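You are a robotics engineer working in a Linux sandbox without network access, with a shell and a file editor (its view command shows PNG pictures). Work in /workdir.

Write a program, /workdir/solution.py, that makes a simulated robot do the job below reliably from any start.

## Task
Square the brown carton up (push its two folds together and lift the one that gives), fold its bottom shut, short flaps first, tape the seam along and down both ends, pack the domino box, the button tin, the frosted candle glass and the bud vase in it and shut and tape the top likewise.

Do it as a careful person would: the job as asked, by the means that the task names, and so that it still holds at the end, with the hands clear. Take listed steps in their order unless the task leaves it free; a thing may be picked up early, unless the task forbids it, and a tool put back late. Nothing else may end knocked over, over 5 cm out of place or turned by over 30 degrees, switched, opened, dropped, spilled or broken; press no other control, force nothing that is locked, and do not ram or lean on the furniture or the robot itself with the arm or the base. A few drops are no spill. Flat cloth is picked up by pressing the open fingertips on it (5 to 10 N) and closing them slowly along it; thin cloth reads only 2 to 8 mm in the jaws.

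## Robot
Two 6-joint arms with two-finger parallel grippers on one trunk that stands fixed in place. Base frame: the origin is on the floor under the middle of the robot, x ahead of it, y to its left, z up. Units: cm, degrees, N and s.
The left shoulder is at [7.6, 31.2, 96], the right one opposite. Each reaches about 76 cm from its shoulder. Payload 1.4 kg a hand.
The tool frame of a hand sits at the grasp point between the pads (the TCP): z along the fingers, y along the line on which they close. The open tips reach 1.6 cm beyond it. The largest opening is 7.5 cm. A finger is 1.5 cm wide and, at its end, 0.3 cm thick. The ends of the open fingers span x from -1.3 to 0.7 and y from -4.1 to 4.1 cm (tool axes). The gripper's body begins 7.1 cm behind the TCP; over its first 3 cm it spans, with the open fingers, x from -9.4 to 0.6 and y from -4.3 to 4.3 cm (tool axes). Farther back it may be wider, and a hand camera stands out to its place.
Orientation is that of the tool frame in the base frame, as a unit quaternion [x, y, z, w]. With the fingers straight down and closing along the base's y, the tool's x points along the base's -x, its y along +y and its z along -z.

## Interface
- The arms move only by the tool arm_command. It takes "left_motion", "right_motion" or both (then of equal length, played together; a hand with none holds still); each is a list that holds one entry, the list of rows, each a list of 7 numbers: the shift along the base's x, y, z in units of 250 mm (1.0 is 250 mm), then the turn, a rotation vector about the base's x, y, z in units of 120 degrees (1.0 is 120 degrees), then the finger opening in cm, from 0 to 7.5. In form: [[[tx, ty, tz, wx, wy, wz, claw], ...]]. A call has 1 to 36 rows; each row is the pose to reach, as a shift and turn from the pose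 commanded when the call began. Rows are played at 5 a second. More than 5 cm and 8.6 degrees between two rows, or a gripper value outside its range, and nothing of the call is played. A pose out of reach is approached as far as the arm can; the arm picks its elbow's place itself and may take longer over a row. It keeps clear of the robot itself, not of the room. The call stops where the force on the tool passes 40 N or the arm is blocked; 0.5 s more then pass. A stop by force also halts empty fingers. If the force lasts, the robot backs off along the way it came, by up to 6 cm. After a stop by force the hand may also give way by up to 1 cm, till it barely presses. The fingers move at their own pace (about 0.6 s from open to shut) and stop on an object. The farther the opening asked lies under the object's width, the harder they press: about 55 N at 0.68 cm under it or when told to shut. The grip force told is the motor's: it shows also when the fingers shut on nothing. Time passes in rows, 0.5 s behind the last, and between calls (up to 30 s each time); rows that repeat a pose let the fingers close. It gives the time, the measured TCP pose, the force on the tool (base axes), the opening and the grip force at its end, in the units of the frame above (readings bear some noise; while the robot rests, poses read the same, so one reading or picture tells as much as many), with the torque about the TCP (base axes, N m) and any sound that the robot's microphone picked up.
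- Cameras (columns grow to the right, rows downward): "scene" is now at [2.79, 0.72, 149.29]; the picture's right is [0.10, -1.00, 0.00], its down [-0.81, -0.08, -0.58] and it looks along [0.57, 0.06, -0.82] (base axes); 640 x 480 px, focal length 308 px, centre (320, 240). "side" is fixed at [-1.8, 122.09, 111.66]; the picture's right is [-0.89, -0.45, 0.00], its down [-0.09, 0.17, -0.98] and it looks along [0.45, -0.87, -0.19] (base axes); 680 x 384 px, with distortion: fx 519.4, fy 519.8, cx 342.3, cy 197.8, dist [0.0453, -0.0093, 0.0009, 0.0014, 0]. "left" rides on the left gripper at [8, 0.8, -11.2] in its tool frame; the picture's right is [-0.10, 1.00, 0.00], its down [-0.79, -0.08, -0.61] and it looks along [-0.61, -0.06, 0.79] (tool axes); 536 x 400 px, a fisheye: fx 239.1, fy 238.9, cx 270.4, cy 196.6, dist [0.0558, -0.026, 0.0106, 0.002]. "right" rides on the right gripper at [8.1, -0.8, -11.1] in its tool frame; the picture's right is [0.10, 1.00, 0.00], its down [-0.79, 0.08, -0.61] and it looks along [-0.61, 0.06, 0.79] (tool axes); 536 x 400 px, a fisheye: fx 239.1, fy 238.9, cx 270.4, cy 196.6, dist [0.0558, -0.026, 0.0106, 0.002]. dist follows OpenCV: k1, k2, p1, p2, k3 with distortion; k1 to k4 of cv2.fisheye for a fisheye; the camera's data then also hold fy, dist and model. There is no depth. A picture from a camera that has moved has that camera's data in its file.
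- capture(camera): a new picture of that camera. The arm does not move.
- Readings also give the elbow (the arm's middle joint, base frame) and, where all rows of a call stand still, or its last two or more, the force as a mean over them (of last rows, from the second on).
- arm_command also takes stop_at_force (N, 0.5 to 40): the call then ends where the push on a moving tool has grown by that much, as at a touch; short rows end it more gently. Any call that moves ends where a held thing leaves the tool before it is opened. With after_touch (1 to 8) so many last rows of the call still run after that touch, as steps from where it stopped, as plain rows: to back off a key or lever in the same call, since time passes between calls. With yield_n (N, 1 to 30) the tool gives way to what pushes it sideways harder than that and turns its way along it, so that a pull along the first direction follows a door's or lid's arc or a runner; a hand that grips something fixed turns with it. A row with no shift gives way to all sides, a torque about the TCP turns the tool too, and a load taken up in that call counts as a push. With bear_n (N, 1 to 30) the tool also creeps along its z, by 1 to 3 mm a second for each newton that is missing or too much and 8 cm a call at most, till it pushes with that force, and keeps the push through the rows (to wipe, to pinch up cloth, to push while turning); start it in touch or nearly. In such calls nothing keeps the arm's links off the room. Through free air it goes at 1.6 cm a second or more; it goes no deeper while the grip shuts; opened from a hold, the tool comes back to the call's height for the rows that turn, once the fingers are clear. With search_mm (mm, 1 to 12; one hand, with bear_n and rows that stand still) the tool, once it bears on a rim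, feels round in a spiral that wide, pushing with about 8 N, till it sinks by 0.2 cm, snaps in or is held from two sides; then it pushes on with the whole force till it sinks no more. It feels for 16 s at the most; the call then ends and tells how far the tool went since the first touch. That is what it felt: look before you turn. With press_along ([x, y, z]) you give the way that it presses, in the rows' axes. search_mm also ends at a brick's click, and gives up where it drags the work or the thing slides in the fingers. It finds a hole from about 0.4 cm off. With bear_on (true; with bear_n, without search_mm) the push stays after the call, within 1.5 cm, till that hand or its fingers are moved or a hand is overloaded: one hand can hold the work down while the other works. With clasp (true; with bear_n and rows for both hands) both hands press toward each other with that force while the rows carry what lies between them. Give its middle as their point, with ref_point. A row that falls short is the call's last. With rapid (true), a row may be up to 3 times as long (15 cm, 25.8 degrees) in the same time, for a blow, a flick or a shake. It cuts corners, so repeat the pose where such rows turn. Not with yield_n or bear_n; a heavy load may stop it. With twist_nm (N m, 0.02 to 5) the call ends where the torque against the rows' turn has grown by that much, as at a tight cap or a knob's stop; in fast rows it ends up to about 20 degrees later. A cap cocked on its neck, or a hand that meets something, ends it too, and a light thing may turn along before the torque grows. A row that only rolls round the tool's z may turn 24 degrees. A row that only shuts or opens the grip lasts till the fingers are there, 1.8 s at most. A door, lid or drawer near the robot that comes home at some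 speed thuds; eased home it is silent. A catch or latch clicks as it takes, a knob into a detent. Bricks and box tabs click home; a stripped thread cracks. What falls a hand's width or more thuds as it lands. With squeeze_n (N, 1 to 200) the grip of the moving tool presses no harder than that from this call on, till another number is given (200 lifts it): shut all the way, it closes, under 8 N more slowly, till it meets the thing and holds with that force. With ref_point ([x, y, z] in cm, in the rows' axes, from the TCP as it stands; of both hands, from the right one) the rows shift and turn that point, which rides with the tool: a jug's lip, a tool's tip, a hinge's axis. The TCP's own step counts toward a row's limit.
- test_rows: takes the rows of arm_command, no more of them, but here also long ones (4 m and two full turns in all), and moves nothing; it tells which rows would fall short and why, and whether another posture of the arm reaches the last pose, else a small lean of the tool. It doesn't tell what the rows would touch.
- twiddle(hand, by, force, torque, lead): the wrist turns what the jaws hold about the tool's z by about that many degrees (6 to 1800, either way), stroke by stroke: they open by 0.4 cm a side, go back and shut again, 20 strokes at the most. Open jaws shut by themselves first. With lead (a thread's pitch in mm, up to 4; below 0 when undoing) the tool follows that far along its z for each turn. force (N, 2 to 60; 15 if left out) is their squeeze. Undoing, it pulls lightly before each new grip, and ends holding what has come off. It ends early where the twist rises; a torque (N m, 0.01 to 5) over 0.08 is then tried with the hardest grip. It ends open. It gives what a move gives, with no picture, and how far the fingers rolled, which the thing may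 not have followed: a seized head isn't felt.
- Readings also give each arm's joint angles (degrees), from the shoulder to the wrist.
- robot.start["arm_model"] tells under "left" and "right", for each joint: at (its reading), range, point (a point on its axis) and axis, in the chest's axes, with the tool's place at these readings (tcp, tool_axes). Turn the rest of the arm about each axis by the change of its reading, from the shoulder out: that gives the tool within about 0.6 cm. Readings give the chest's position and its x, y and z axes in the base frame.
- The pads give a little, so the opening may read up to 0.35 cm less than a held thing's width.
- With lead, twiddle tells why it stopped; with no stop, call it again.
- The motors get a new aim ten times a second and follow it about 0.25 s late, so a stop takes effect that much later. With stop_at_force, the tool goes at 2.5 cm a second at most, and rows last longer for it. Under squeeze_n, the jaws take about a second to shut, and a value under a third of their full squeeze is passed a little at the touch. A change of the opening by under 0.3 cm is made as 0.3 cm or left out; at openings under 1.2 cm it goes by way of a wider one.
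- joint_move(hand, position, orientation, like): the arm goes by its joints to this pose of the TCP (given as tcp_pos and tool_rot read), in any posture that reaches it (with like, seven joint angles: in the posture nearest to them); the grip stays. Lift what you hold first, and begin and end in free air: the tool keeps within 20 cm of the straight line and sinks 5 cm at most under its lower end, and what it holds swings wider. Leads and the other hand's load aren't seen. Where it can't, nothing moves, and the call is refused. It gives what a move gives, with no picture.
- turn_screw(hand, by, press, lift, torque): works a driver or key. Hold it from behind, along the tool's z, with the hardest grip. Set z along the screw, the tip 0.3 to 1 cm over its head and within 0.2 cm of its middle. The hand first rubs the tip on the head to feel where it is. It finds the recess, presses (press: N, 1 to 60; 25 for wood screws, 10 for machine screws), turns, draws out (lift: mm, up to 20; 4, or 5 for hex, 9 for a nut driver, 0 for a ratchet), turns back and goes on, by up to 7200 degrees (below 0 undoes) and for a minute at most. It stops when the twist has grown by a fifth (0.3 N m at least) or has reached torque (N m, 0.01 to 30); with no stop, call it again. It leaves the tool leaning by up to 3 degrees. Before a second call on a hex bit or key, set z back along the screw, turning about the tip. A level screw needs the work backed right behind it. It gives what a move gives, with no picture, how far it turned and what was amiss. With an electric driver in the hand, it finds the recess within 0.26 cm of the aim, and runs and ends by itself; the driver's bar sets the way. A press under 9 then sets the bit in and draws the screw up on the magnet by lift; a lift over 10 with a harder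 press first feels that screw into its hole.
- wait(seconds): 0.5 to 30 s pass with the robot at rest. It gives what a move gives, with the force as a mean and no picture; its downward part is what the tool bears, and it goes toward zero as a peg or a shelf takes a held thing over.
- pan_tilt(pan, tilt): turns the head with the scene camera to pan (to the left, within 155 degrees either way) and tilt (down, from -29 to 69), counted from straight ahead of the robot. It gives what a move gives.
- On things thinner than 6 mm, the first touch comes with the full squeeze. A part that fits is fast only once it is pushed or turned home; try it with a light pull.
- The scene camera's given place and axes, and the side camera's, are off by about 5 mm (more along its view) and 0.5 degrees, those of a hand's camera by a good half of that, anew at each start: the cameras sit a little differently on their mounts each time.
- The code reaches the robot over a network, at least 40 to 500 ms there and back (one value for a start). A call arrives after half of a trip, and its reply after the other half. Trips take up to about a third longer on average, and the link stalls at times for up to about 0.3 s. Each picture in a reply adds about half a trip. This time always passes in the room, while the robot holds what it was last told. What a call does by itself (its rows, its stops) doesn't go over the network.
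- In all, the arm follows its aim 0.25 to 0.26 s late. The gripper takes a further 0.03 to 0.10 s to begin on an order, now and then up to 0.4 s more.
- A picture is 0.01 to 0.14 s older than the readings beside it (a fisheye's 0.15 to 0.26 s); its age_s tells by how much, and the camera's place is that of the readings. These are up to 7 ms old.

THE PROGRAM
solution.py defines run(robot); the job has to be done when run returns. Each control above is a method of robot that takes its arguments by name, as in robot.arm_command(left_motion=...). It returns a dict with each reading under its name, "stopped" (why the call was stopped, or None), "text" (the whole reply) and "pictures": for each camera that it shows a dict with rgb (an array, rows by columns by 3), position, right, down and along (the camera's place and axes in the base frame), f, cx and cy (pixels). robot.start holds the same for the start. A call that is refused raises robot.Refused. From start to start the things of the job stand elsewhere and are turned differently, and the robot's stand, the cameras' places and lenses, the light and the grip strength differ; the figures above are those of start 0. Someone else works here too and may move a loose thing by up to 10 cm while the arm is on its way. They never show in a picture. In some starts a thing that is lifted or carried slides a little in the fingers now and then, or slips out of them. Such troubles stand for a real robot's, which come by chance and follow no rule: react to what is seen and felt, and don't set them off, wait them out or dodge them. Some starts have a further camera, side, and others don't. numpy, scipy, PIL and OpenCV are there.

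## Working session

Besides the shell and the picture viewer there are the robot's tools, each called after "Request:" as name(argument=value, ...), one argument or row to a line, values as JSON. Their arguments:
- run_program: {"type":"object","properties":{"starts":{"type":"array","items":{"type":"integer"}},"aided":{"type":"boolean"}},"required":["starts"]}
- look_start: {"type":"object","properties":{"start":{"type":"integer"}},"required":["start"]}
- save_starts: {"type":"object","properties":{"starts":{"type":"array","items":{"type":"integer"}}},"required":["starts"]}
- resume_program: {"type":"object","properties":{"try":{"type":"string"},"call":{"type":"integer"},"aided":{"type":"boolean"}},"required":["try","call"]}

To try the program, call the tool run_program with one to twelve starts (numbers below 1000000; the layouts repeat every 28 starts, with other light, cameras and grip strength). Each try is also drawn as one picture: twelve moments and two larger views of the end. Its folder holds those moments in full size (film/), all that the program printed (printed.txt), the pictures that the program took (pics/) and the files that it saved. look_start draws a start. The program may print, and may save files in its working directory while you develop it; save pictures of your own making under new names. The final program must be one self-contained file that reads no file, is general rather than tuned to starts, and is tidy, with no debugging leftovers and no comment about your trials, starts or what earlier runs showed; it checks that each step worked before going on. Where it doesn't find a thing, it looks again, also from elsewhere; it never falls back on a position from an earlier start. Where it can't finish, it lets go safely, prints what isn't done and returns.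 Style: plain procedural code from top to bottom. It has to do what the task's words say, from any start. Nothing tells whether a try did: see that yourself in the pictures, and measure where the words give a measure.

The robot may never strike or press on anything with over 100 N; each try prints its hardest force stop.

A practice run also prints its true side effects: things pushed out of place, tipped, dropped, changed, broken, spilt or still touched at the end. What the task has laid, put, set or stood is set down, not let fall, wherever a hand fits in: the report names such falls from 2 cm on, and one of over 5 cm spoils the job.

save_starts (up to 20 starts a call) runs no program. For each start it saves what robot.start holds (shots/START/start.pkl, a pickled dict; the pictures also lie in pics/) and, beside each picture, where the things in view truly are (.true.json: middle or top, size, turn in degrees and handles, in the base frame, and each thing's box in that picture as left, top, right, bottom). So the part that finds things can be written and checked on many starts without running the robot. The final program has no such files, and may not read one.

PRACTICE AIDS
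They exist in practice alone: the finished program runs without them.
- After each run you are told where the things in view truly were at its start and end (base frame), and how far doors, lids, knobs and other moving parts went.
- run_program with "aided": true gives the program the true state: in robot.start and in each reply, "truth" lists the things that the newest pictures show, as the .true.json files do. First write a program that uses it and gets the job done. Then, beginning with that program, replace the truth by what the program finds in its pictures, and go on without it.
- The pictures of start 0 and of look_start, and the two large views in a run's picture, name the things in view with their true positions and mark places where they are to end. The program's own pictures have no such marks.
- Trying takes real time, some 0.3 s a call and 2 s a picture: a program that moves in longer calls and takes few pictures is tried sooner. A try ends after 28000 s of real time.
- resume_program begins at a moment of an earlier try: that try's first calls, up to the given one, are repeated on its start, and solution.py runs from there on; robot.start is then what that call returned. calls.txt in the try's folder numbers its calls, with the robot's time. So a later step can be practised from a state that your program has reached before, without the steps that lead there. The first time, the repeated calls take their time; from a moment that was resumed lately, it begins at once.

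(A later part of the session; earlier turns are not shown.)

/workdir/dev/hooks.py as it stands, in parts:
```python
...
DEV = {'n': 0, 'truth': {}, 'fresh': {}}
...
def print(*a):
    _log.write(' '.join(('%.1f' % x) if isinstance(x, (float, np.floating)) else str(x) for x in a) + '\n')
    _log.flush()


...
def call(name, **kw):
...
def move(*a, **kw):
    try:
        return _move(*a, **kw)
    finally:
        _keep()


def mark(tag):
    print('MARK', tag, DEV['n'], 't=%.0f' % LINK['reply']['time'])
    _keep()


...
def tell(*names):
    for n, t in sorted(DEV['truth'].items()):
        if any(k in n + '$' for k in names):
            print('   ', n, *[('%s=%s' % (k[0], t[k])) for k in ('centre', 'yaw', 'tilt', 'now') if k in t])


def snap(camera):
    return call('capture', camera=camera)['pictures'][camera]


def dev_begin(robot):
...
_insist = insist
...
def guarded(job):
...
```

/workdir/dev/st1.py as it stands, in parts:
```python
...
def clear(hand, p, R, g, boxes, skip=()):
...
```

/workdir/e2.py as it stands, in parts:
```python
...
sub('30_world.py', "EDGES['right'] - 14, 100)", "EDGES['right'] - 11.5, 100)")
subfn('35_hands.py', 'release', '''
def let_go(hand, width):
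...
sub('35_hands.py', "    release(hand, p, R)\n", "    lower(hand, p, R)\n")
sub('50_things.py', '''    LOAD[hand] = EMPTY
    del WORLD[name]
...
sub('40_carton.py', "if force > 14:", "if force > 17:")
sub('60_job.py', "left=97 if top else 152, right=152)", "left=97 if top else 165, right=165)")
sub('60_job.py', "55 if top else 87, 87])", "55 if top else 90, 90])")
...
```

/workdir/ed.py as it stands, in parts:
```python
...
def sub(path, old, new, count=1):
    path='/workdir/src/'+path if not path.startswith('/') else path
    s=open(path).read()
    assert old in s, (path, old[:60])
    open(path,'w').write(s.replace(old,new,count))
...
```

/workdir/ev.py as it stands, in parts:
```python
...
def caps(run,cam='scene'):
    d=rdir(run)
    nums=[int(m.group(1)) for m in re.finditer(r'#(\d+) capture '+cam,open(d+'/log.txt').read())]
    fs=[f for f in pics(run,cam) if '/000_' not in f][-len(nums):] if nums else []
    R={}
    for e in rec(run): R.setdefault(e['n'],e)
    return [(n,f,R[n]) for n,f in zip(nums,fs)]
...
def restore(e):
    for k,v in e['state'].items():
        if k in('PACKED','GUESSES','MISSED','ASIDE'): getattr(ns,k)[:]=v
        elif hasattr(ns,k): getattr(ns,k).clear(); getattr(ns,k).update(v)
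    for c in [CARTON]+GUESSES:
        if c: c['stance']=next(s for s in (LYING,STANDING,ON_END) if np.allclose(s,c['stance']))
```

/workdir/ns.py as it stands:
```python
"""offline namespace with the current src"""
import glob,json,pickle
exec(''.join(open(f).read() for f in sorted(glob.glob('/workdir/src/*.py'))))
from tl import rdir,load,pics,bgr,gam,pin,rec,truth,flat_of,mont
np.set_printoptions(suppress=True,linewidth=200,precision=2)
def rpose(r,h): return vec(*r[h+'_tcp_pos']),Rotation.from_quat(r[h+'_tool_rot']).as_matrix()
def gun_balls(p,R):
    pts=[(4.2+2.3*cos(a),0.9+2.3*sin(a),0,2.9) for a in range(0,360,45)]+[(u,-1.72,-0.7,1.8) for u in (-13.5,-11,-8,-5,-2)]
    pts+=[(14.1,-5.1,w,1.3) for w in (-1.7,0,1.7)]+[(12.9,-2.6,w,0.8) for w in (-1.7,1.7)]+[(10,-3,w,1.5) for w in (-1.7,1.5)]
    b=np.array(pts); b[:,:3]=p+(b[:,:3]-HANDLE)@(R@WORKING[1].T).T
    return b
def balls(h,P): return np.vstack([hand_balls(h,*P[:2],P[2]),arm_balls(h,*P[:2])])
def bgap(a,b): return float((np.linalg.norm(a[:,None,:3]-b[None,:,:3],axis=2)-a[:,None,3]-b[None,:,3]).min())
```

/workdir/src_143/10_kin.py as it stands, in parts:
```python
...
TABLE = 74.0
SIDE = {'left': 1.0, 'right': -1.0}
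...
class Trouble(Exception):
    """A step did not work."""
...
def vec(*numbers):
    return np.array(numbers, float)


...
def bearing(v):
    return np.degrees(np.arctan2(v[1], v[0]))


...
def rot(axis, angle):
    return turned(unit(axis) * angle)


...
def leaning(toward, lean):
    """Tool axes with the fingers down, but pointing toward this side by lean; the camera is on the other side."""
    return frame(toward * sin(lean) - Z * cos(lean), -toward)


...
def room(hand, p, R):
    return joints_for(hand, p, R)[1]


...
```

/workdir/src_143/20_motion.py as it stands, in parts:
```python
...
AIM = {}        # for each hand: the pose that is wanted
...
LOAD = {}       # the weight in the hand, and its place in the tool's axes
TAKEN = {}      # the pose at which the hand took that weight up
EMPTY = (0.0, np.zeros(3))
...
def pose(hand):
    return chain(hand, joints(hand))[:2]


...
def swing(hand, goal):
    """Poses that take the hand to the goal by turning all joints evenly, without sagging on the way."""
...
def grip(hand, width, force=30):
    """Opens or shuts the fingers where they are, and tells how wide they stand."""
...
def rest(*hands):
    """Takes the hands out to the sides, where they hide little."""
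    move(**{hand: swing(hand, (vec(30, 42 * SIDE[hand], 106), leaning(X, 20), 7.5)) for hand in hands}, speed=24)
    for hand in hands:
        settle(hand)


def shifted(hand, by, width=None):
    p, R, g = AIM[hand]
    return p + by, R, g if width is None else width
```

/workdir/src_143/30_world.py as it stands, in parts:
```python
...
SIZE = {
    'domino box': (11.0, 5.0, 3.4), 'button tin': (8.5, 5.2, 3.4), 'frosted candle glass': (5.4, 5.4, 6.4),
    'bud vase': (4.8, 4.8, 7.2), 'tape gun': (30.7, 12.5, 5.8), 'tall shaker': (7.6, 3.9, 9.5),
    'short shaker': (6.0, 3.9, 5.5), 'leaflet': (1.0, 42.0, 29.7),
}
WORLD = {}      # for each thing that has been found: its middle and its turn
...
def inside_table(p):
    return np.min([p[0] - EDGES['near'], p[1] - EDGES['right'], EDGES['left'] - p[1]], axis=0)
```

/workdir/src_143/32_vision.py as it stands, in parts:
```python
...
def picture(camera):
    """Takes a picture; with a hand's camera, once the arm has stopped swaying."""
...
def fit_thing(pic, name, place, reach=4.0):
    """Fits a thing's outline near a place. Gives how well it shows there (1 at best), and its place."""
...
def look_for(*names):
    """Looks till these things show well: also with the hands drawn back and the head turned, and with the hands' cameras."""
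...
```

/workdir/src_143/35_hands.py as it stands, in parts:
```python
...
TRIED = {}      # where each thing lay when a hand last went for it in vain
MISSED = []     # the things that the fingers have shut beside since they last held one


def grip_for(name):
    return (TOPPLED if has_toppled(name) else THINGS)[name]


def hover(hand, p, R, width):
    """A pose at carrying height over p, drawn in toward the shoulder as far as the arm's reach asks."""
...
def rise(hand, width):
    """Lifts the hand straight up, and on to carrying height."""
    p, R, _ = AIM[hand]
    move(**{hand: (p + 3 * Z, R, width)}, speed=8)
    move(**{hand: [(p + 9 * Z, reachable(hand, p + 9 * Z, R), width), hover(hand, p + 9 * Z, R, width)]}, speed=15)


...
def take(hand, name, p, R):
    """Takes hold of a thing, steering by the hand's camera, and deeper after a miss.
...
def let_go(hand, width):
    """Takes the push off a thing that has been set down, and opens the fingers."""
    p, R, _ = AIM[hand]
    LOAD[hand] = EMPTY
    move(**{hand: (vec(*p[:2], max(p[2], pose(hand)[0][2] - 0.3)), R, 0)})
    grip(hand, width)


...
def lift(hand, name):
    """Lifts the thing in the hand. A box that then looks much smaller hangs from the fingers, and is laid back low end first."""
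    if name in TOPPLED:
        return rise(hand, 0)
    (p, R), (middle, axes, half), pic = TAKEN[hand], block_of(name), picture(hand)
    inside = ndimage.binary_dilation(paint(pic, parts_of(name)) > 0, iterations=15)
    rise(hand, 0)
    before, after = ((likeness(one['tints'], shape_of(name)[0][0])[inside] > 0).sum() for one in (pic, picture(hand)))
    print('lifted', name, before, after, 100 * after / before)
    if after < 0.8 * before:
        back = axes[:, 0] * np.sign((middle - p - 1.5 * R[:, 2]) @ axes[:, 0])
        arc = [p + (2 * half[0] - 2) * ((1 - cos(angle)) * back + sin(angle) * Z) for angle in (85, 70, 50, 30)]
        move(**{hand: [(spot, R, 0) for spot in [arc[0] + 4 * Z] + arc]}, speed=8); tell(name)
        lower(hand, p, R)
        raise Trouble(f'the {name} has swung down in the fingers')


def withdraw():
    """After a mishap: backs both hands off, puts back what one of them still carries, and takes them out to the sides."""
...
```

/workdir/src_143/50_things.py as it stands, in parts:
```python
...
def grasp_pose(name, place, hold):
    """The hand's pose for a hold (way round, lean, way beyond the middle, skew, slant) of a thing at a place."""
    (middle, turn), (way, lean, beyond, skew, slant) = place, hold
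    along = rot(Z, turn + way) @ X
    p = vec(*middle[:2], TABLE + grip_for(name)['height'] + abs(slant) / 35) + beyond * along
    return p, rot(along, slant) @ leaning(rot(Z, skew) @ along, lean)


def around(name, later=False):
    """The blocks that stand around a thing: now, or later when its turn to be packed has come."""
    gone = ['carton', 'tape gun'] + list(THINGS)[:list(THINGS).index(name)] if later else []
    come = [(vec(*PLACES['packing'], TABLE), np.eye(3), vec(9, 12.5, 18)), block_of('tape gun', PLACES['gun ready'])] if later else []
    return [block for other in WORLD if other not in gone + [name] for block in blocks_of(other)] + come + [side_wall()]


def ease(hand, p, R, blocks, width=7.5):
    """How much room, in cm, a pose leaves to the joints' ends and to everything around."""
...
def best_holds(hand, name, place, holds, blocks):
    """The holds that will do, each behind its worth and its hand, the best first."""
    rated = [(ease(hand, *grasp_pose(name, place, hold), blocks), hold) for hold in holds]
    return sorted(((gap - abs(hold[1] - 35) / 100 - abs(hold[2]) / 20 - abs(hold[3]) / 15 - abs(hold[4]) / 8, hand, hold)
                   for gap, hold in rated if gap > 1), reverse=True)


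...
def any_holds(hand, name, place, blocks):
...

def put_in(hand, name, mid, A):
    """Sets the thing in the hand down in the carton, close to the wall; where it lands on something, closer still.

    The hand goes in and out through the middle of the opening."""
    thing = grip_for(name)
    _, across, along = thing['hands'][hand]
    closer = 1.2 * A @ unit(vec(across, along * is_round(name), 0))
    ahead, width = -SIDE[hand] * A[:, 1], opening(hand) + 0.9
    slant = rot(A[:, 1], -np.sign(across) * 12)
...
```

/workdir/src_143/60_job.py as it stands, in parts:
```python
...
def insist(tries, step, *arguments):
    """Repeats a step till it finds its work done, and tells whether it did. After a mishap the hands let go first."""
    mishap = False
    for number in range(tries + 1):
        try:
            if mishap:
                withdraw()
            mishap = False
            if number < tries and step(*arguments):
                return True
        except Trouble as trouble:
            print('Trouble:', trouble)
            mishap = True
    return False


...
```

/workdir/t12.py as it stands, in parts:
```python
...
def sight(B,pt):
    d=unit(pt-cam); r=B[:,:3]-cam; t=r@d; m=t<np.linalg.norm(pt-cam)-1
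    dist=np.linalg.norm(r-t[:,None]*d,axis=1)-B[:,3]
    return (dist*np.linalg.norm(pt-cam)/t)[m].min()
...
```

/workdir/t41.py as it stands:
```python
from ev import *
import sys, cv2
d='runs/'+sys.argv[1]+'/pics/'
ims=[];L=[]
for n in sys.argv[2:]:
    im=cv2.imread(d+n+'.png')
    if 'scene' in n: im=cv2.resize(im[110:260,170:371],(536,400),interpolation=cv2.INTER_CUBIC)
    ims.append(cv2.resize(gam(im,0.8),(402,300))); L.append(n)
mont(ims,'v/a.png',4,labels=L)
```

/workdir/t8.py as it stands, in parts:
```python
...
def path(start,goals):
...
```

```bash
cd /workdir && cat dev/hooks.py; ./py t41.py 143_start300 444_scene 454_left 460_scene 463_left 466_left 470_left 474_scene 477_left 484_left 502_scene 512_left 530_scene
```

```text
# ================================================================ development hooks (not in the final program)
import json, pickle, traceback
np.set_printoptions(suppress=True, linewidth=250, precision=1)
DEV = {'n': 0, 'truth': {}, 'fresh': {}}
_log = open('log.txt', 'w')
_print = print


def print(*a):
    _log.write(' '.join(('%.1f' % x) if isinstance(x, (float, np.floating)) else str(x) for x in a) + '\n')
    _log.flush()


def _note(r):
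    if r.get('truth') is not None:
        DEV['fresh'] = {t['name']: t for t in r['truth']}
        DEV['truth'].update(DEV['fresh'])


_STATE = ('AIM', 'SENT', 'HEADING', 'LAG', 'WORLD', 'LOAD', 'EDGES', 'CARTON', 'PLACES', 'PACKED', 'GREEN', 'FLAWS', 'SIZE', 'TRIED', 'TAKEN', 'GUESSES', 'STEP', 'MISSED', 'ASIDE')
STEP = {'done': 0, 'at': 0}
_call = call


def _keep():
    with open('rec.pkl', 'ab') as f:
        pickle.dump({'n': DEV['n'], 'aim': AIM, 'r': {k: v for k, v in LINK['reply'].items() if k != 'pictures'}, 'truth': DEV['truth'], 'fresh': list(DEV['fresh']),
                     'state': {k: globals()[k] for k in _STATE if k in globals()}}, f)


def call(name, **kw):
    r = _call(name, **kw)
    DEV['n'] += 1
    _note(r)
    if name == 'arm_command':
        s = '#%d t=%.0f' % (DEV['n'], r['time'])
        for h in SIDE:
            if h + '_motion' in kw:
                p, R = pose(h)
                s += ' | %s %s e%s r%s F%s g%.2f' % (h[0].upper(), p, p - AIM[h][0], rotvec(R @ AIM[h][1].T).round(0), felt(h).round(0), opening(h))
        extra = [l[:150] for l in r['text'].split('\n') if not l.startswith(('left_', 'right_', 'time', 'chest', 'head', 'left joints', 'right joints', 'stop'))]
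        print(s, (r['stopped'] or '')[:90], extra or '')
    else:
        print('#%d %s %s' % (DEV['n'], name, kw.get('camera', '')))
        _keep()
    return r


_move = move


def move(*a, **kw):
    try:
        return _move(*a, **kw)
    finally:
        _keep()


def mark(tag):
    print('MARK', tag, DEV['n'], 't=%.0f' % LINK['reply']['time'])
    _keep()


def angles(tag=''):
    T = DEV['fresh']
    if not T:
        return
    f = lambda n: '%.0f' % T['brown carton ' + n]['now'] if 'brown carton ' + n in T else '-'
    w = [('%.1f' % (T[n]['now'] if 'back' not in n else 180 - T[n]['now'])) for n in T if 'wall' in n][:1]
    b = true_box() if 'brown carton' in T and 'brown carton back wall' in T else None
    if not w:
        return
    print('   ', tag, 'wall', *w, 'bot', *[f(s + ' bottom flap') for s in ('front', 'back', 'left', 'right')], *(['top'] + [f(s + ' top flap') for s in ('front', 'back', 'left', 'right')] if CARTON.get('shut') else []),
          *([b[0], b[1]] if b else []))


def true_box(near=0):
    T = DEV['truth']
    if 'brown carton back wall' not in T or 'brown carton' not in T:
        return None
    a, b = vec(*T['brown carton']['centre']), vec(*T['brown carton back wall']['centre'])
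    return (a + b) / 2, near + wrap(bearing(b - a) - near, 180)


def tell(*names):
    for n, t in sorted(DEV['truth'].items()):
        if any(k in n + '$' for k in names):
            print('   ', n, *[('%s=%s' % (k[0], t[k])) for k in ('centre', 'yaw', 'tilt', 'now') if k in t])


def snap(camera):
    return call('capture', camera=camera)['pictures'][camera]


def dev_begin(robot):
    begin(robot)
    _note(robot.start)
    if RESUME:
        import base64, zlib
        key = vec(*robot.start['left_tcp_pos'], *robot.start['right_tcp_pos'], robot.start['time'])
        e = pickle.loads(zlib.decompress(base64.b64decode(min(RESUME, key=lambda r: np.linalg.norm(key - r[0]))[1])))
        DEV['n'] = e['n']
        DEV['truth'] = {**e['truth'], **DEV['truth']}
        if 'state' in e:
            for k, v in e['state'].items():
                if k in ('PACKED', 'GUESSES', 'MISSED', 'ASIDE'):
                    globals()[k][:] = v
                elif k in globals():
                    globals()[k].update(v)
        STEP['at'] = 0
        for c in [CARTON] + GUESSES:
            if c:
                c['stance'] = next(s for s in (LYING, STANDING, ON_END) if np.allclose(s, c['stance']))
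        for h in SIDE:
            LOAD[h] = LOAD[h] if LOAD[h][0] else EMPTY


def wall(n):
    return vec(*DEV['truth']['brown carton' + n]['centre'])


def body():
    T = DEV['truth']
    if not all('brown carton' + n in T for n in ('', ' back wall', ' left wall', ' right wall')):
        return
    m = (wall('') + wall(' back wall')) / 2
    y = unit(wall(' back wall') - wall(''))
    fresh = [n for n in ('left', 'right') if 'brown carton %s wall' % n in DEV['fresh']]
    x = unit(m - wall(' left wall')) if 'right' not in fresh else unit(wall(' right wall') - m)
    print('    body', m, 'long', x.round(2).tolist(), 'across', y.round(2).tolist())


def roll_log(step, at, trim, words):
    print('ROLL', np.round(step, 1), '->', at, 'trim', trim, [words] if words else '')


_look = look


def look(*a):
    shown = _look(*a)
    T, out = DEV['fresh'], []
    for n in list(THINGS) + ['tall shaker', 'short shaker', 'tape gun']:
        t = T.get(n) or T.get('red ' + n)
        if n not in PACKED:
            e = '?' if not t or n not in WORLD else '%s%s' % ((WORLD[n][0][:2] - vec(*t['centre'][:2])).round(1).tolist(), '' if is_round(n) else ' %.0f' % wrap(WORLD[n][1] - t['yaw'], 360 if 'gun' in n else 180))
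            out.append('%s%s %s' % (n.split()[0 if 'shaker' in n else -1], '' if n in shown else ' UNSEEN', e))
    print('    look', '; '.join(out))
    return shown


_see_carton = see_carton
_fit_carton = fit_carton


def fit_carton(*a, **k):
    r = _fit_carton(*a, **k)
    DEV.setdefault('fits', []).append(r)
    return r


def see_carton():
    DEV['fits'] = []
    try:
        return _see_carton()
    finally:
        b = carton_error()
        print('    see', *['%.0f/%.2f' % f[:2] for f in DEV['fits'][:3]], '(%d)' % len(DEV['fits']), vec(*CARTON['mid']), 'turn', CARTON['turn'], 'shear', CARTON['shear'], 'flaps', np.round(CARTON['flaps']).tolist(),
              *(['ERR', *b] if b else []))
        if b:
            angles()


def carton_error():
    P = np.array([t['centre'] for n, t in DEV['fresh'].items() if 'carton' in n and 'inside' not in n])
    if len(P) < 3:
        return None
    M = carton_panels(carton_numbers())[0].mean(1)
    Q = M[np.linalg.norm(P[:, None] - M, axis=2).argmin(1)]
    p, q = (P - P.mean(0))[:, :2], (Q - Q.mean(0))[:, :2]
    return (Q - P).mean(0), np.degrees(np.arctan2((p[:, 0] * q[:, 1] - p[:, 1] * q[:, 0]).sum(), (p * q).sum())), 'max', np.linalg.norm(Q - P, axis=1).max()


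_insist = insist


def insist(tries, step, *a):
    STEP['at'] += 1
    if STEP['at'] <= STEP['done']:
        return True
    if STEP['at'] > DEV.get('last', 99):
        raise SystemError('stop')
    def logged(*a):
        mark('%d %s %s' % (STEP['at'], step.__name__, a[0] if a and isinstance(a[0], str) else ''))
        try:
            return step(*a)
        except Trouble as t:
            _print('%s t=%.0f: %s' % (step.__name__, LINK['reply']['time'], str(t)[:70]))
            print('IN', ' '.join('%s:%d' % (f.name, f.lineno) for f in traceback.extract_tb(t.__traceback__)[1:-2]))
            raise
    ok = _insist(tries, logged, *a)
    if ok:
        STEP['done'] = STEP['at']
    else:
        _print('GAVE UP', step.__name__)
    return ok


def guarded(job):
    def run(robot):
        try:
            job(robot)
        except Exception:
            print(traceback.format_exc())
            _print(traceback.format_exc().split('\n')[-2][-150:])
        finally:
            print('END', DEV['n'], 't=%.0f' % LINK['reply']['time'])
    return run


def felt(hand, at=(0, 0, 1.3)):
    """The force with which a point of the tool pushes, from how far the joints stand off their aim."""
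    p, R = pose(hand)
    q = joints_for(hand, p, R)[0]
    _, _, points, axes = chain(hand, q)
    torque = STIFFNESS * np.radians(joints_for(hand, *AIM[hand][:2])[0] - q)
    trust = vec(1, 1, 1, 4, 6, 6)
    return np.linalg.lstsq(np.cross(axes, (p + R @ at - points) / 100) * trust[:, None], torque * trust, rcond=None)[0]
```

View /workdir/v/a.png

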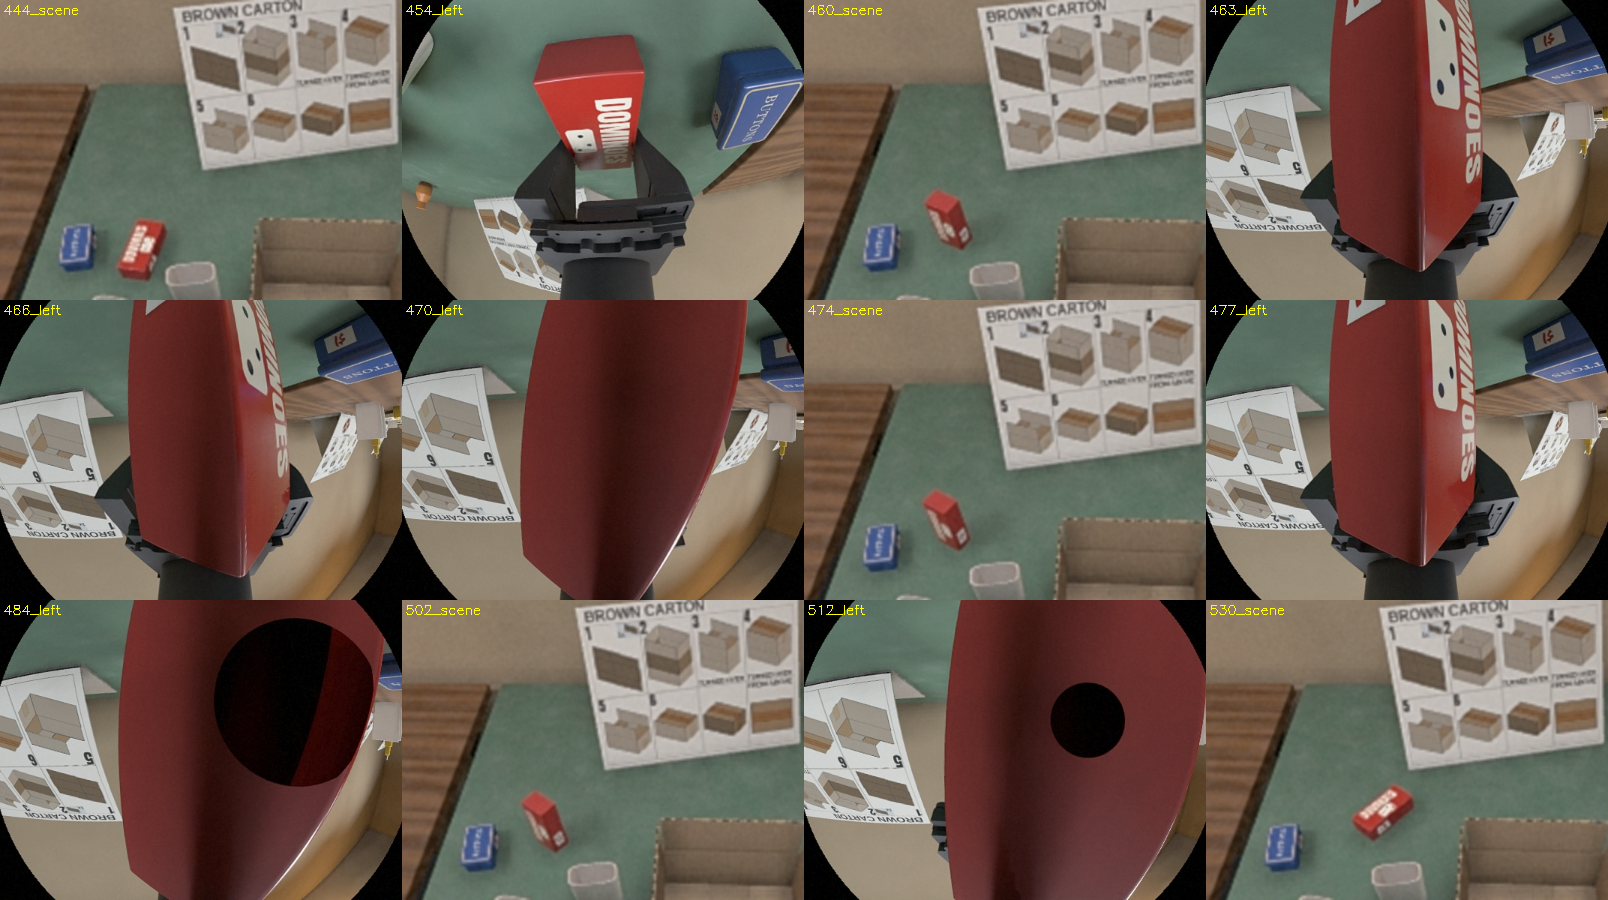

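```bash
cd /workdir && cat > t48.py <<'EOF'
from ev import *
import glob,os
for d in sorted(glob.glob('runs/1[0-4]*')):
    if not os.path.exists(d+'/log.txt'): continue
    L=open(d+'/log.txt').read()
    ns_=[int(m.group(1)) for m in re.finditer(r'#(\d+) t=.*left the tool',L)]
    if not ns_: continue
    R=rec(d[5:])
    for n in ns_:
        w=re.findall(r'width ([a-z ]+) [\d.]+',L[:L.index('#%d t='%n)])
        name=w[-1] if w else None
        if name not in ('domino box','button tin'): continue
        e0=[e for e in R if e['n']==n][-1]
        if not (e0['state']['LOAD']['left'][0] or e0['state']['LOAD']['right'][0]): continue
        a=[e for e in R if e['n']>n+1 and name in e['fresh']]
        h='left' if e0['state']['LOAD']['left'][0] else 'right'
        if a:
            t=a[0]['truth'][name]; print(d,n,name,h,e0['r'][h+'_tcp_pos'],'->',t['centre'],t.get('yaw'),t.get('tilt'))
        else: print(d,n,name,h,e0['r'][h+'_tcp_pos'],'no truth')
EOF
./py t48.py
```

```text
runs/102_start5 31 domino box left [58.65, 30.89, 86.47] -> [57.9, 30.6, 75.7] -25.0 0
runs/105_start40 30 button tin left [57.53, 17.08, 91.43] -> [59.1, 17.0, 75.7] -127.0 0
runs/105_start40 40 button tin left [59.2, 17.22, 80.78] -> [59.0, 17.4, 75.7] -128.0 0
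runs/105_start5 29 domino box left [59.73, 23.33, 80.41] -> [59.3, 24.0, 75.7] 37.0 0
runs/112_start2 32 domino box left [74.46, 38.54, 82.86] -> [76.7, 38.5, 75.7] -177.0 0
runs/112_start9 61 domino box left [58.82, 37.3, 86.98] -> [58.4, 36.8, 75.7] -171.0 0
runs/118_start22 418 button tin left [51.89, 20.26, 100.4] -> [49.3, 25.5, 75.7] 158.0 0
runs/120_start3 400 button tin left [50.3, 24.58, 100.73] -> [45.9, 17.7, 76.6] -170.0 88
runs/121_start28 77 button tin left [62.03, 39.21, 93.89] -> [67.6, 39.1, 75.7] -67.0 0
runs/121_start28 382 button tin left [61.28, 39.62, 80.3] -> [58.8, 40.3, 75.7] -15.0 0
runs/121_start28 383 button tin left [61.44, 39.62, 80.49] -> [58.8, 40.3, 75.7] -15.0 0
runs/121_start54 530 button tin left [54.04, 39.3, 91.33] -> [53.4, 39.7, 75.7] -177.0 0
runs/121_start6 335 domino box left [54.53, 45.64, 91.02] -> [53.0, 47.4, 75.7] 170.0 0
runs/125_start21 133 button tin left [58.59, 46.16, 86.14] -> [58.0, 45.5, 75.7] -136.0 0
runs/127_start54 454 domino box left [57.12, 22.95, 93.12] -> [60.1, 20.2, 75.7] 114.0 0
runs/129_start56 134 button tin left [66.21, 40.26, 82.28] -> [66.5, 39.5, 75.7] -43.0 0
runs/130_start67 431 domino box left [56.23, 30.44, 100.84] -> [52.4, 35.6, 75.7] 1.0 0
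runs/132_start140 134 button tin left [61.82, 39.01, 93.78] -> [65.9, 39.2, 75.7] -51.0 0
runs/132_start140 149 button tin left [58.84, 41.93, 80.91] -> [58.3, 41.4, 75.7] -9.0 0
runs/132_start141 431 domino box left [50.7, 44.83, 89.97] -> [49.8, 44.1, 75.7] 20.0 0
runs/132_start144 87 button tin left [54.67, 15.01, 93.39] -> [57.1, 12.3, 75.7] -52.0 0
runs/132_start144 462 domino box left [62.93, 27.61, 90.12] -> [64.1, 27.1, 75.7] 179.0 0
runs/132_start152 121 domino box left [60.18, 32.51, 91.01] -> [63.8, 32.8, 75.7] -42.0 0
runs/132_start152 512 button tin left [54.49, 44.93, 80.35] -> [52.0, 44.1, 75.7] -158.0 0
runs/137_start223 432 domino box left [63.54, 36.31, 80.21] -> [60.9, 36.0, 75.7] 6.0 0
runs/137_start242 413 domino box left [64.16, 44.85, 82.98] -> [62.4, 44.3, 75.7] -169.0 0
runs/137_start243 102 button tin left [62.92, 23.62, 91.29] -> [67.1, 23.7, 75.7] 29.0 0
runs/142_start226 421 domino box left [52.8, 41.41, 95.79] -> [50.8, 40.6, 75.7] 1.0 180
runs/142_start227 430 domino box left [58.44, 43.07, 94.6] -> [61.4, 43.6, 79.5] -176.0 90
```

```bash
cd /workdir && cat > e_tmp.py <<'EOF'
from ed import *
sub('35_hands.py', "MISSED = []     # the things that the fingers have shut beside since they last held one\n",
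    "MISSED = []     # the things that the fingers have shut beside since they last held one\nLIFTED = []     # the box that has been lifted and not set down\n")
sub('35_hands.py', """    LOAD[hand] = EMPTY
    move(**{hand: (vec(*p[:2], max(p[2], pose(hand)[0][2] - 0.3)), R, 0)})""", """    LOAD[hand] = EMPTY
    LIFTED.clear()
    move(**{hand: (vec(*p[:2], max(p[2], pose(hand)[0][2] - 0.3)), R, 0)})""")
sub('35_hands.py', """iterations=15)
    rise(hand, 0)""", """iterations=15)
    LIFTED.append(name)
    rise(hand, 0)""")
sub('50_things.py', "TABLE + grip_for(name)['height'] + abs(slant) / 35)", "TABLE + max(grip_for(name)['height'], SIZE[name][2] - 2.8) + abs(slant) / 35)")
sub('50_things.py', "def put_in(hand, name, mid, A):", '''def stands_on_end(name):
    """Finds out how a box has landed. That takes two views: in one, standing looks like lying along the line of sight."""
    look_for(name)
    middle, far, fits = WORLD[name][0], picture('scene'), []
    move(left=swing('left', hover('left', vec(*middle[:2], TABLE) + 18 * Y, leaning(X, 20), 7.5)))
    near = picture('left')
    rest('left')
    height, width, length = sorted(SIZE[name])
    for size in ((length, width, height), (length, height, width), (width, height, length)):
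        SIZE[name] = size
        shows, place = max((fit_thing(near, name, (middle, turn), 7) for turn in range(0, 180, 30)), key=lambda fit: fit[0])
        also, (there, _) = fit_thing(far, name, place, 7)
        fits.append((shows + also - np.linalg.norm(there - place[0]) / 5, size, place))
        print('stance', name, size, 100 * shows, 100 * also, place[0], place[1], there, _, 100 * fits[-1][0])
    _, SIZE[name], WORLD[name] = max(fits, key=lambda fit: fit[0]); tell(name)
    return SIZE[name][2] == length


def lay_flat(name):
    """If a box that has slipped stands on its end, takes it lightly by the top and tips it down where there is room."""
    if not stands_on_end(name):
        return
    LIFTED.append(name)
    (width, depth, length), blocks, plans = SIZE[name], around(name), []
    holds = list(itertools.product(range(0, 360, 90), (15, 30, 42, 52), [0], range(-30, 46, 15), [0]))
    for (worth, hand, hold), side in itertools.product(sum((best_holds(hand, name, WORLD[name], holds, blocks) for hand in SIDE), []), (1, -1)):
        p, R = grasp_pose(name, WORLD[name], hold)
        way = side * np.cross(R[:, 1], Z)
        edge = vec(*p[:2], TABLE) + 2.1 * way
        arc = [edge + 0.9 * rot(R[:, 1], side * angle) @ (p - edge) for angle in (0, 20, 40, 60, 85)]
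        gap = min(inside_table(arc[-1]) - 3, *(ease(hand, arc[-1] + beyond * way, R, blocks) for beyond in (-3, 2)))
        plans += [(worth + gap, hand, p, R, way, arc)] if gap > 0.5 else []
    if not plans:
        raise Trouble(f'there is no room to lay the {name} down')
    _, hand, p, R, way, arc = max(plans, key=lambda plan: plan[0])
    print('tip', name, hand, p, way, R[:, 2], len(plans))
    take(hand, name, p, R)
    SIZE[name] = (length, width, depth) if grip(hand, 0, 10) > 4 else (length, depth, width)
    WORLD[name] = (arc[-1] - (length / 2 - 3.5) * way, bearing(way))
    move(**{hand: [(spot + (TAKEN[hand][0] - p) * vec(1, 1, 0), R, 0) for spot in arc]}, speed=5); tell(name)
    let_go(hand, 7.5)
    rise(hand, 7.5)
    rest(hand)


def put_in(hand, name, mid, A):''')
sub('60_job.py', """                withdraw()
            mishap = False""", """                withdraw()
            if LIFTED:
                lay_flat(LIFTED.pop())
            mishap = False""")
EOF
python e_tmp.py
sed -i "s/'MISSED', 'ASIDE')/'MISSED', 'ASIDE', 'LIFTED')/g" dev/hooks.py; sed -i "s/'MISSED','ASIDE')/'MISSED','ASIDE','LIFTED')/" ev.py
cat > dev/onend.py <<'EOF'


def stand_box(name, k):
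    look_for(name)
    L = SIZE[name][0]
    holds = [h for h in any_holds('left', name, WORLD[name], around(name)) if h[2][2] > 0 and h[2][4] == 0]
    if not holds:
        print('NO HOLD', name)
        return False
    hold = min(holds, key=lambda h: h[2][1] + abs(h[2][3]))[2]
    hold = (hold[0], hold[1], L / 2 - 1.8, hold[3], 0)
    take('left', name, *grasp_pose(name, WORLD[name], hold))
    p, R, _ = AIM['left']
    along = np.cross(R[:, 1], Z)
    move(left=(p + (L + 1) * Z - 3 * along, R, 0), speed=8)
    R2 = rot(R[:, 1], -(62 - hold[1])) @ R
    move(left=(p + (L + 1) * Z - 3 * along, R2, 0), speed=8)
    for force in (8, 5, 3):
        grip('left', 0, force)
        call('wait', seconds=1.5)
        snap('left'); snap('scene')
        tell(name)
        if DEV['truth'][name].get('tilt', 0) > 78:
            break
    grip('left', 0, 10)
    t = DEV['truth'][name]
    move(left=shifted('left', -(t['centre'][2] - TABLE - L / 2 + 0.1) * Z), speed=3)
    let_go('left', 7.5)
    rise('left', 7.5)
    rest('left')
    snap('scene')
    tell(name)
    return True


def test(robot):
    dev_begin(robot)
    for task in [(3, survey), (3, calibrate), (3, lay_out)]:
        insist(*task)
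    for k in range(2):
        for name in ('domino box', 'button tin'):
            try:
                mark('STAND ' + name)
                stand_box(name, k)
            except Trouble as t:
                print('Trouble in standing', t)
                withdraw()
            LIFTED[:] = [name]
            mark('LAY ' + name)
            _insist(4, lambda: True)
            mark('CHECK ' + name)
            print('RESULT', stands_on_end(name), SIZE[name])


run = guarded(test)
EOF
python build.py dev/onend.py && echo ok
```

```text
ok
```

Request:
run_program(
  starts=[20,3,24,25],
  aided=true,
)

```text
start 20: the program ran to its end; ended at 292 s after 178 calls; force stops 0; side effects: domino box was let fall 3 cm into its place; picture: runs/144_start20/film.png
truly, at the start (base frame, cm): brown carton middle [48.6, -13.8, 74.2], turned -81.0 degrees; domino box middle [56.6, 27.9, 75.7], turned -8.0 degrees; brown carton inside top [44.2, -14.5, 81.8], turned -81.0 degrees; button tin middle [58.5, 14.8, 75.7], turned -2.0 degrees; frosted candle glass middle [64.7, 5.1, 77.2], turned -133.0 degrees; bud vase middle [69.9, -25.3, 77.6], turned -152.0 degrees; brown carton front bottom flap middle [39.8, -15.2, 74.2], turned to 0.0 degrees (shut 90.0, open 0.0); brown carton left bottom flap middle [39.6, -11.7, 74.8], turned to 0.0 degrees (shut 90.0, open 0.0); brown carton back bottom flap middle [42.2, -30.0, 75.1], turned to 0.0 degrees (shut 90.0, open 0.0); brown carton left wall middle [48.0, -10.3, 74.8], turned to 2.0 degrees (shut 90.0, open 0.0); short shaker middle [42.5, 30.0, 76.7], turned -101.0 degrees; brown carton back wall middle [51.0, -28.6, 75.1], turned to 178.0 degrees (shut 90.0, open 0.0); brown carton left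 top flap middle [56.4, -9.0, 74.8], turned to 0.0 degrees (shut 90.0, open 0.0); brown carton front top flap middle [57.3, -12.4, 74.2], turned to 0.0 degrees (shut 90.0, open 0.0); brown carton back top flap middle [59.7, -27.2, 75.1], turned to 0.0 degrees (shut 90.0, open 0.0); tall shaker middle [46.5, 16.0, 78.7], turned -81.0 degrees
truly, at the end (base frame, cm): brown carton middle [48.6, -13.8, 74.2], turned -81.0 degrees; domino box middle [59.0, 26.9, 75.7], turned -7.0 degrees; brown carton inside top [44.2, -14.5, 81.8], turned -81.0 degrees; button tin middle [58.5, 14.8, 75.7], turned -2.0 degrees; frosted candle glass middle [64.7, 5.1, 77.2], turned -133.0 degrees; bud vase middle [69.9, -25.3, 77.6], turned -152.0 degrees; short shaker middle [42.5, 30.0, 76.7], turned -101.0 degrees; brown carton back bottom flap middle [42.2, -30.0, 75.1], turned to 0.0 degrees (shut 90.0, open 0.0); brown carton back wall middle [51.0, -28.6, 75.1], turned to 178.0 degrees (shut 90.0, open 0.0); tall shaker middle [46.5, 16.0, 78.7], turned -81.0 degrees; red tape gun middle [54.9, -50.8, 76.9], turned 6.0 degrees; brown carton front bottom flap middle [39.8, -15.2, 74.2], turned to 0.0 degrees (shut 90.0, open 0.0)
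truly, parts that move: brown carton front bottom flap turns from 90 (shut) to 0 (open) degrees: 0 at the start, 0 to 0 on the way, 0 at the end; brown carton left bottom flap turns from 90 (shut) to 0 (open) degrees: 0 at the start, 0 to 0 on the way, 0 at the end; brown carton back bottom flap turns from 90 (shut) to 0 (open) degrees: 0 at the start, 0 to 0 on the way, 0 at the end; brown carton left wall turns from 90 (shut) to 0 (open) degrees: 2 at the start, 2 to 2 on the way, 2 at the end; brown carton back wall turns from 90 (shut) to 0 (open) degrees: 178 at the start, 178 to 178 on the way, 178 at the end; brown carton left top flap turns from 90 (shut) to 0 (open) degrees: 0 at the start, 0 to 0 on the way, 0 at the end; brown carton front top flap turns from 90 (shut) to 0 (open) degrees: 0 at the start, 0 to 0 on the way, 0 at the end; brown carton back top flap turns from 90 (shut) to 0 (open) degrees: 0 at the start, 0 to 0 on the way, 0 at the end

start 3: the program ran to its end; ended at 308 s after 202 calls; force stops 0; side effects: sold dominoes was dropped, not set down; domino box was let fall 8 cm into its place; button tin was let fall 5 cm into its place; picture: runs/144_start3/film.png
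truly, at the start (base frame, cm): brown carton middle [34.5, 5.5, 74.2], turned -90.0 degrees; domino box middle [55.8, 20.7, 75.7], turned -171.0 degrees; brown carton inside top [30.0, 5.5, 81.8], turned -90.0 degrees; button tin middle [54.7, 30.5, 75.7], turned 125.0 degrees; frosted candle glass middle [54.8, -4.5, 77.2], turned -79.0 degrees; bud vase middle [51.6, -26.7, 77.6], turned -38.0 degrees; tall shaker middle [31.5, 26.0, 78.7], turned -81.0 degrees; red tape gun middle [39.9, -40.8, 76.9], turned 6.0 degrees; brown carton left wall middle [34.5, 9.0, 74.8], turned to 2.0 degrees (shut 90.0, open 0.0); short shaker middle [27.5, 40.0, 76.7], turned -101.0 degrees; brown carton left bottom flap middle [26.0, 9.0, 74.8], turned to 0.0 degrees (shut 90.0, open 0.0); brown carton left top flap middle [43.0, 9.0, 74.8], turned to 0.0 degrees (shut 90.0, open 0.0); brown carton front bottom flap middle [25.6, 5.5, 74.2], turned to 0.0 degrees (shut 90.0, open 0.0); brown carton front top flap middle [43.4, 5.5, 74.2], turned to 0.0 degrees (shut 90.0, open 0.0); brown carton right bottom flap middle [26.0, -13.0, 74.4], turned to -0.0 degrees (shut 90.0, open 0.0); brown carton right wall middle [34.5, -13.0, 74.4], turned to 2.0 degrees (shut 90.0, open 0.0)
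truly, at the end (base frame, cm): brown carton middle [34.5, 5.5, 74.2], turned -90.0 degrees; domino box middle [60.4, 26.1, 75.7], turned -155.0 degrees; brown carton inside top [30.0, 5.5, 81.8], turned -90.0 degrees; button tin middle [53.2, 32.6, 75.7], turned 102.0 degrees; frosted candle glass middle [54.8, -4.5, 77.2], turned -79.0 degrees; bud vase middle [51.6, -26.7, 77.6], turned -38.0 degrees; short shaker middle [27.5, 40.0, 76.7], turned -101.0 degrees; red tape gun middle [39.9, -40.8, 76.9], turned 6.0 degrees; tall shaker middle [31.5, 26.0, 78.7], turned -81.0 degrees; brown carton right bottom flap middle [26.0, -13.0, 74.4], turned to -0.0 degrees (shut 90.0, open 0.0); brown carton right wall middle [34.5, -13.0, 74.4], turned to 2.0 degrees (shut 90.0, open 0.0); brown carton right top flap middle [43.0, -13.0, 74.4], turned to -0.0 degrees (shut 90.0, open 0.0)
truly, parts that move: brown carton left wall turns from 90 (shut) to 0 (open) degrees: 2 at the start, 2 to 2 on the way, 2 at the end; brown carton left bottom flap turns from 90 (shut) to 0 (open) degrees: 0 at the start, 0 to 0 on the way, 0 at the end; brown carton left top flap turns from 90 (shut) to 0 (open) degrees: 0 at the start, 0 to 0 on the way, 0 at the end; brown carton front bottom flap turns from 90 (shut) to 0 (open) degrees: 0 at the start, 0 to 0 on the way, 0 at the end; brown carton front top flap turns from 90 (shut) to 0 (open) degrees: 0 at the start, 0 to 0 on the way, 0 at the end; brown carton right bottom flap turns from 90 (shut) to 0 (open) degrees: -0 at the start, -0 to -0 on the way, -0 at the end; brown carton right wall turns from 90 (shut) to 0 (open) degrees: 2 at the start, 2 to 2 on the way, 2 at the end; brown carton right top flap turns from 90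 (shut) to 0 (open) degrees: -0 at the start, -0 to -0 on the way, -0 at the end

start 24: the program ran to its end; ended at 335 s after 221 calls; force stops 0; side effects: none; picture: runs/144_start24/film.png
truly, at the start (base frame, cm): brown carton middle [40.6, -2.0, 74.2], turned -92.0 degrees; domino box middle [59.4, 44.1, 75.7], turned 19.0 degrees; brown carton inside top [36.1, -1.8, 81.8], turned -92.0 degrees; button tin middle [53.4, 25.0, 75.7], turned -127.0 degrees; frosted candle glass middle [56.3, -10.8, 77.2], turned 169.0 degrees; bud vase middle [64.1, -27.6, 77.6], turned 114.0 degrees; short shaker middle [27.5, 40.0, 76.7], turned -101.0 degrees; red tape gun middle [39.9, -40.8, 76.9], turned 6.0 degrees; tall shaker middle [31.5, 26.0, 78.7], turned -81.0 degrees; brown carton right bottom flap middle [31.5, -20.1, 74.4], turned to -0.0 degrees (shut 90.0, open 0.0); brown carton back bottom flap middle [31.2, -16.6, 75.1], turned to 0.0 degrees (shut 90.0, open 0.0); brown carton back wall middle [40.1, -16.9, 75.1], turned to 178.0 degrees (shut 90.0, open 0.0); brown carton back top flap middle [49.0, -17.2, 75.1], turned to 0.0 degrees (shut 90.0, open 0.0)
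truly, at the end (base frame, cm): brown carton middle [40.6, -2.0, 74.2], turned -92.0 degrees; domino box middle [59.1, 44.1, 79.5], turned 21.0 degrees; brown carton inside top [36.1, -1.8, 81.8], turned -92.0 degrees; button tin middle [53.9, 28.1, 75.7], turned -143.0 degrees; frosted candle glass middle [56.3, -10.8, 77.2], turned 169.0 degrees; bud vase middle [64.1, -27.6, 77.6], turned 114.0 degrees; short shaker middle [27.5, 40.0, 76.7], turned -101.0 degrees; tall shaker middle [31.5, 26.0, 78.7], turned -81.0 degrees; red tape gun middle [39.9, -40.8, 76.9], turned 6.0 degrees; brown carton right bottom flap middle [31.5, -20.1, 74.4], turned to -0.0 degrees (shut 90.0, open 0.0); brown carton right wall middle [40.0, -20.5, 74.4], turned to 2.0 degrees (shut 90.0, open 0.0); brown carton back bottom flap middle [31.2, -16.6, 75.1], turned to 0.0 degrees (shut 90.0, open 0.0); brown carton back wall middle [40.1, -16.9, 75.1], turned to 178.0 degrees (shut 90.0, open 0.0); brown carton back top flap middle [49.0, -17.2, 75.1], turned to 0.0 degrees (shut 90.0, open 0.0)
truly, parts that move: brown carton right bottom flap turns from 90 (shut) to 0 (open) degrees: -0 at the start, -0 to -0 on the way, -0 at the end; brown carton back bottom flap turns from 90 (shut) to 0 (open) degrees: 0 at the start, 0 to 0 on the way, 0 at the end; brown carton back wall turns from 90 (shut) to 0 (open) degrees: 178 at the start, 178 to 178 on the way, 178 at the end; brown carton back top flap turns from 90 (shut) to 0 (open) degrees: 0 at the start, 0 to 0 on the way, 0 at the end; brown carton left bottom flap turns from 90 (shut) to 0 (open) degrees: 0 at the start, 0 to 0 on the way, 0 at the end; brown carton left wall turns from 90 (shut) to 0 (open) degrees: 2 at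 the start, 2 to 2 on the way, 2 at the end; brown carton left top flap turns from 90 (shut) to 0 (open) degrees: 0 at the start, 0 to 0 on the way, 0 at the end; brown carton front bottom flap turns from 90 (shut) to 0 (open) degrees: 0 at the start, 0 to 0 on the way, 0 at the end

start 25: the program ran to its end; ended at 351 s after 250 calls; force stops 0; side effects: button tin was let fall 3 cm into its place; picture: runs/144_start25/film.png
truly, at the start (base frame, cm): brown carton middle [50.1, -3.2, 74.2], turned -80.0 degrees; domino box middle [65.6, 23.6, 75.7], turned 105.0 degrees; brown carton inside top [45.7, -4.0, 81.8], turned -80.0 degrees; button tin middle [52.6, 40.2, 75.7], turned 147.0 degrees; frosted candle glass middle [63.8, -30.5, 77.2], turned -110.0 degrees; bud vase middle [41.0, -33.1, 77.6], turned 114.0 degrees; brown carton back bottom flap middle [43.9, -19.5, 75.1], turned to 0.0 degrees (shut 90.0, open 0.0); brown carton front bottom flap middle [41.3, -4.7, 74.2], turned to 0.0 degrees (shut 90.0, open 0.0); brown carton left bottom flap middle [41.1, -1.2, 74.8], turned to 0.0 degrees (shut 90.0, open 0.0); short shaker middle [42.5, 35.0, 76.7], turned -101.0 degrees; brown carton back wall middle [52.6, -18.0, 75.1], turned to 178.0 degrees (shut 90.0, open 0.0); brown carton left wall middle [49.5, 0.3, 74.8], turned to 2.0 degrees (shut 90.0, open 0.0); tall shaker middle [46.5, 21.0, 78.7], turned -81.0 degrees; brown carton back top flap middle [61.4, -16.5, 75.1], turned to 0.0 degrees (shut 90.0, open 0.0); brown carton front top flap middle [58.8, -1.7, 74.2], turned to 0.0 degrees (shut 90.0, open 0.0); brown carton left top flap middle [57.8, 1.7, 74.8], turned to 0.0 degrees (shut 90.0, open 0.0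)
truly, at the end (base frame, cm): brown carton middle [50.1, -3.2, 74.2], turned -80.0 degrees; domino box middle [67.6, 20.9, 79.5], turned 177.0 degrees; brown carton inside top [45.7, -4.0, 81.8], turned -80.0 degrees; button tin middle [54.3, 38.1, 75.7], turned 147.0 degrees; frosted candle glass middle [63.8, -30.5, 77.2], turned -110.0 degrees; bud vase middle [41.0, -33.1, 77.6], turned 114.0 degrees; short shaker middle [42.5, 35.0, 76.7], turned -101.0 degrees; tall shaker middle [46.5, 21.0, 78.7], turned -81.0 degrees; brown carton right bottom flap middle [44.8, -22.9, 74.4], turned to -0.0 degrees (shut 90.0, open 0.0); red tape gun middle [54.9, -45.8, 76.9], turned 6.0 degrees; brown carton back bottom flap middle [43.9, -19.5, 75.1], turned to 0.0 degrees (shut 90.0, open 0.0)
truly, parts that move: brown carton back bottom flap turns from 90 (shut) to 0 (open) degrees: 0 at the start, 0 to 0 on the way, 0 at the end; brown carton front bottom flap turns from 90 (shut) to 0 (open) degrees: 0 at the start, 0 to 0 on the way, 0 at the end; brown carton left bottom flap turns from 90 (shut) to 0 (open) degrees: 0 at the start, 0 to 0 on the way, 0 at the end; brown carton back wall turns from 90 (shut) to 0 (open) degrees: 178 at the start, 178 to 178 on the way, 178 at the end; brown carton left wall turns from 90 (shut) to 0 (open) degrees: 2 at the start, 2 to 2 on the way, 2 at the end; brown carton back top flap turns from 90 (shut) to 0 (open) degrees: 0 at the start, 0 to 0 on the way, 0 at the end; brown carton front top flap turns from 90 (shut) to 0 (open) degrees: 0 at the start, 0 to 0 on the way, 0 at the end; brown carton left top flap turns from 90 (shut) to 0 (open) degrees: 0 at the start, 0 to 0 on the way, 0 at the end
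```

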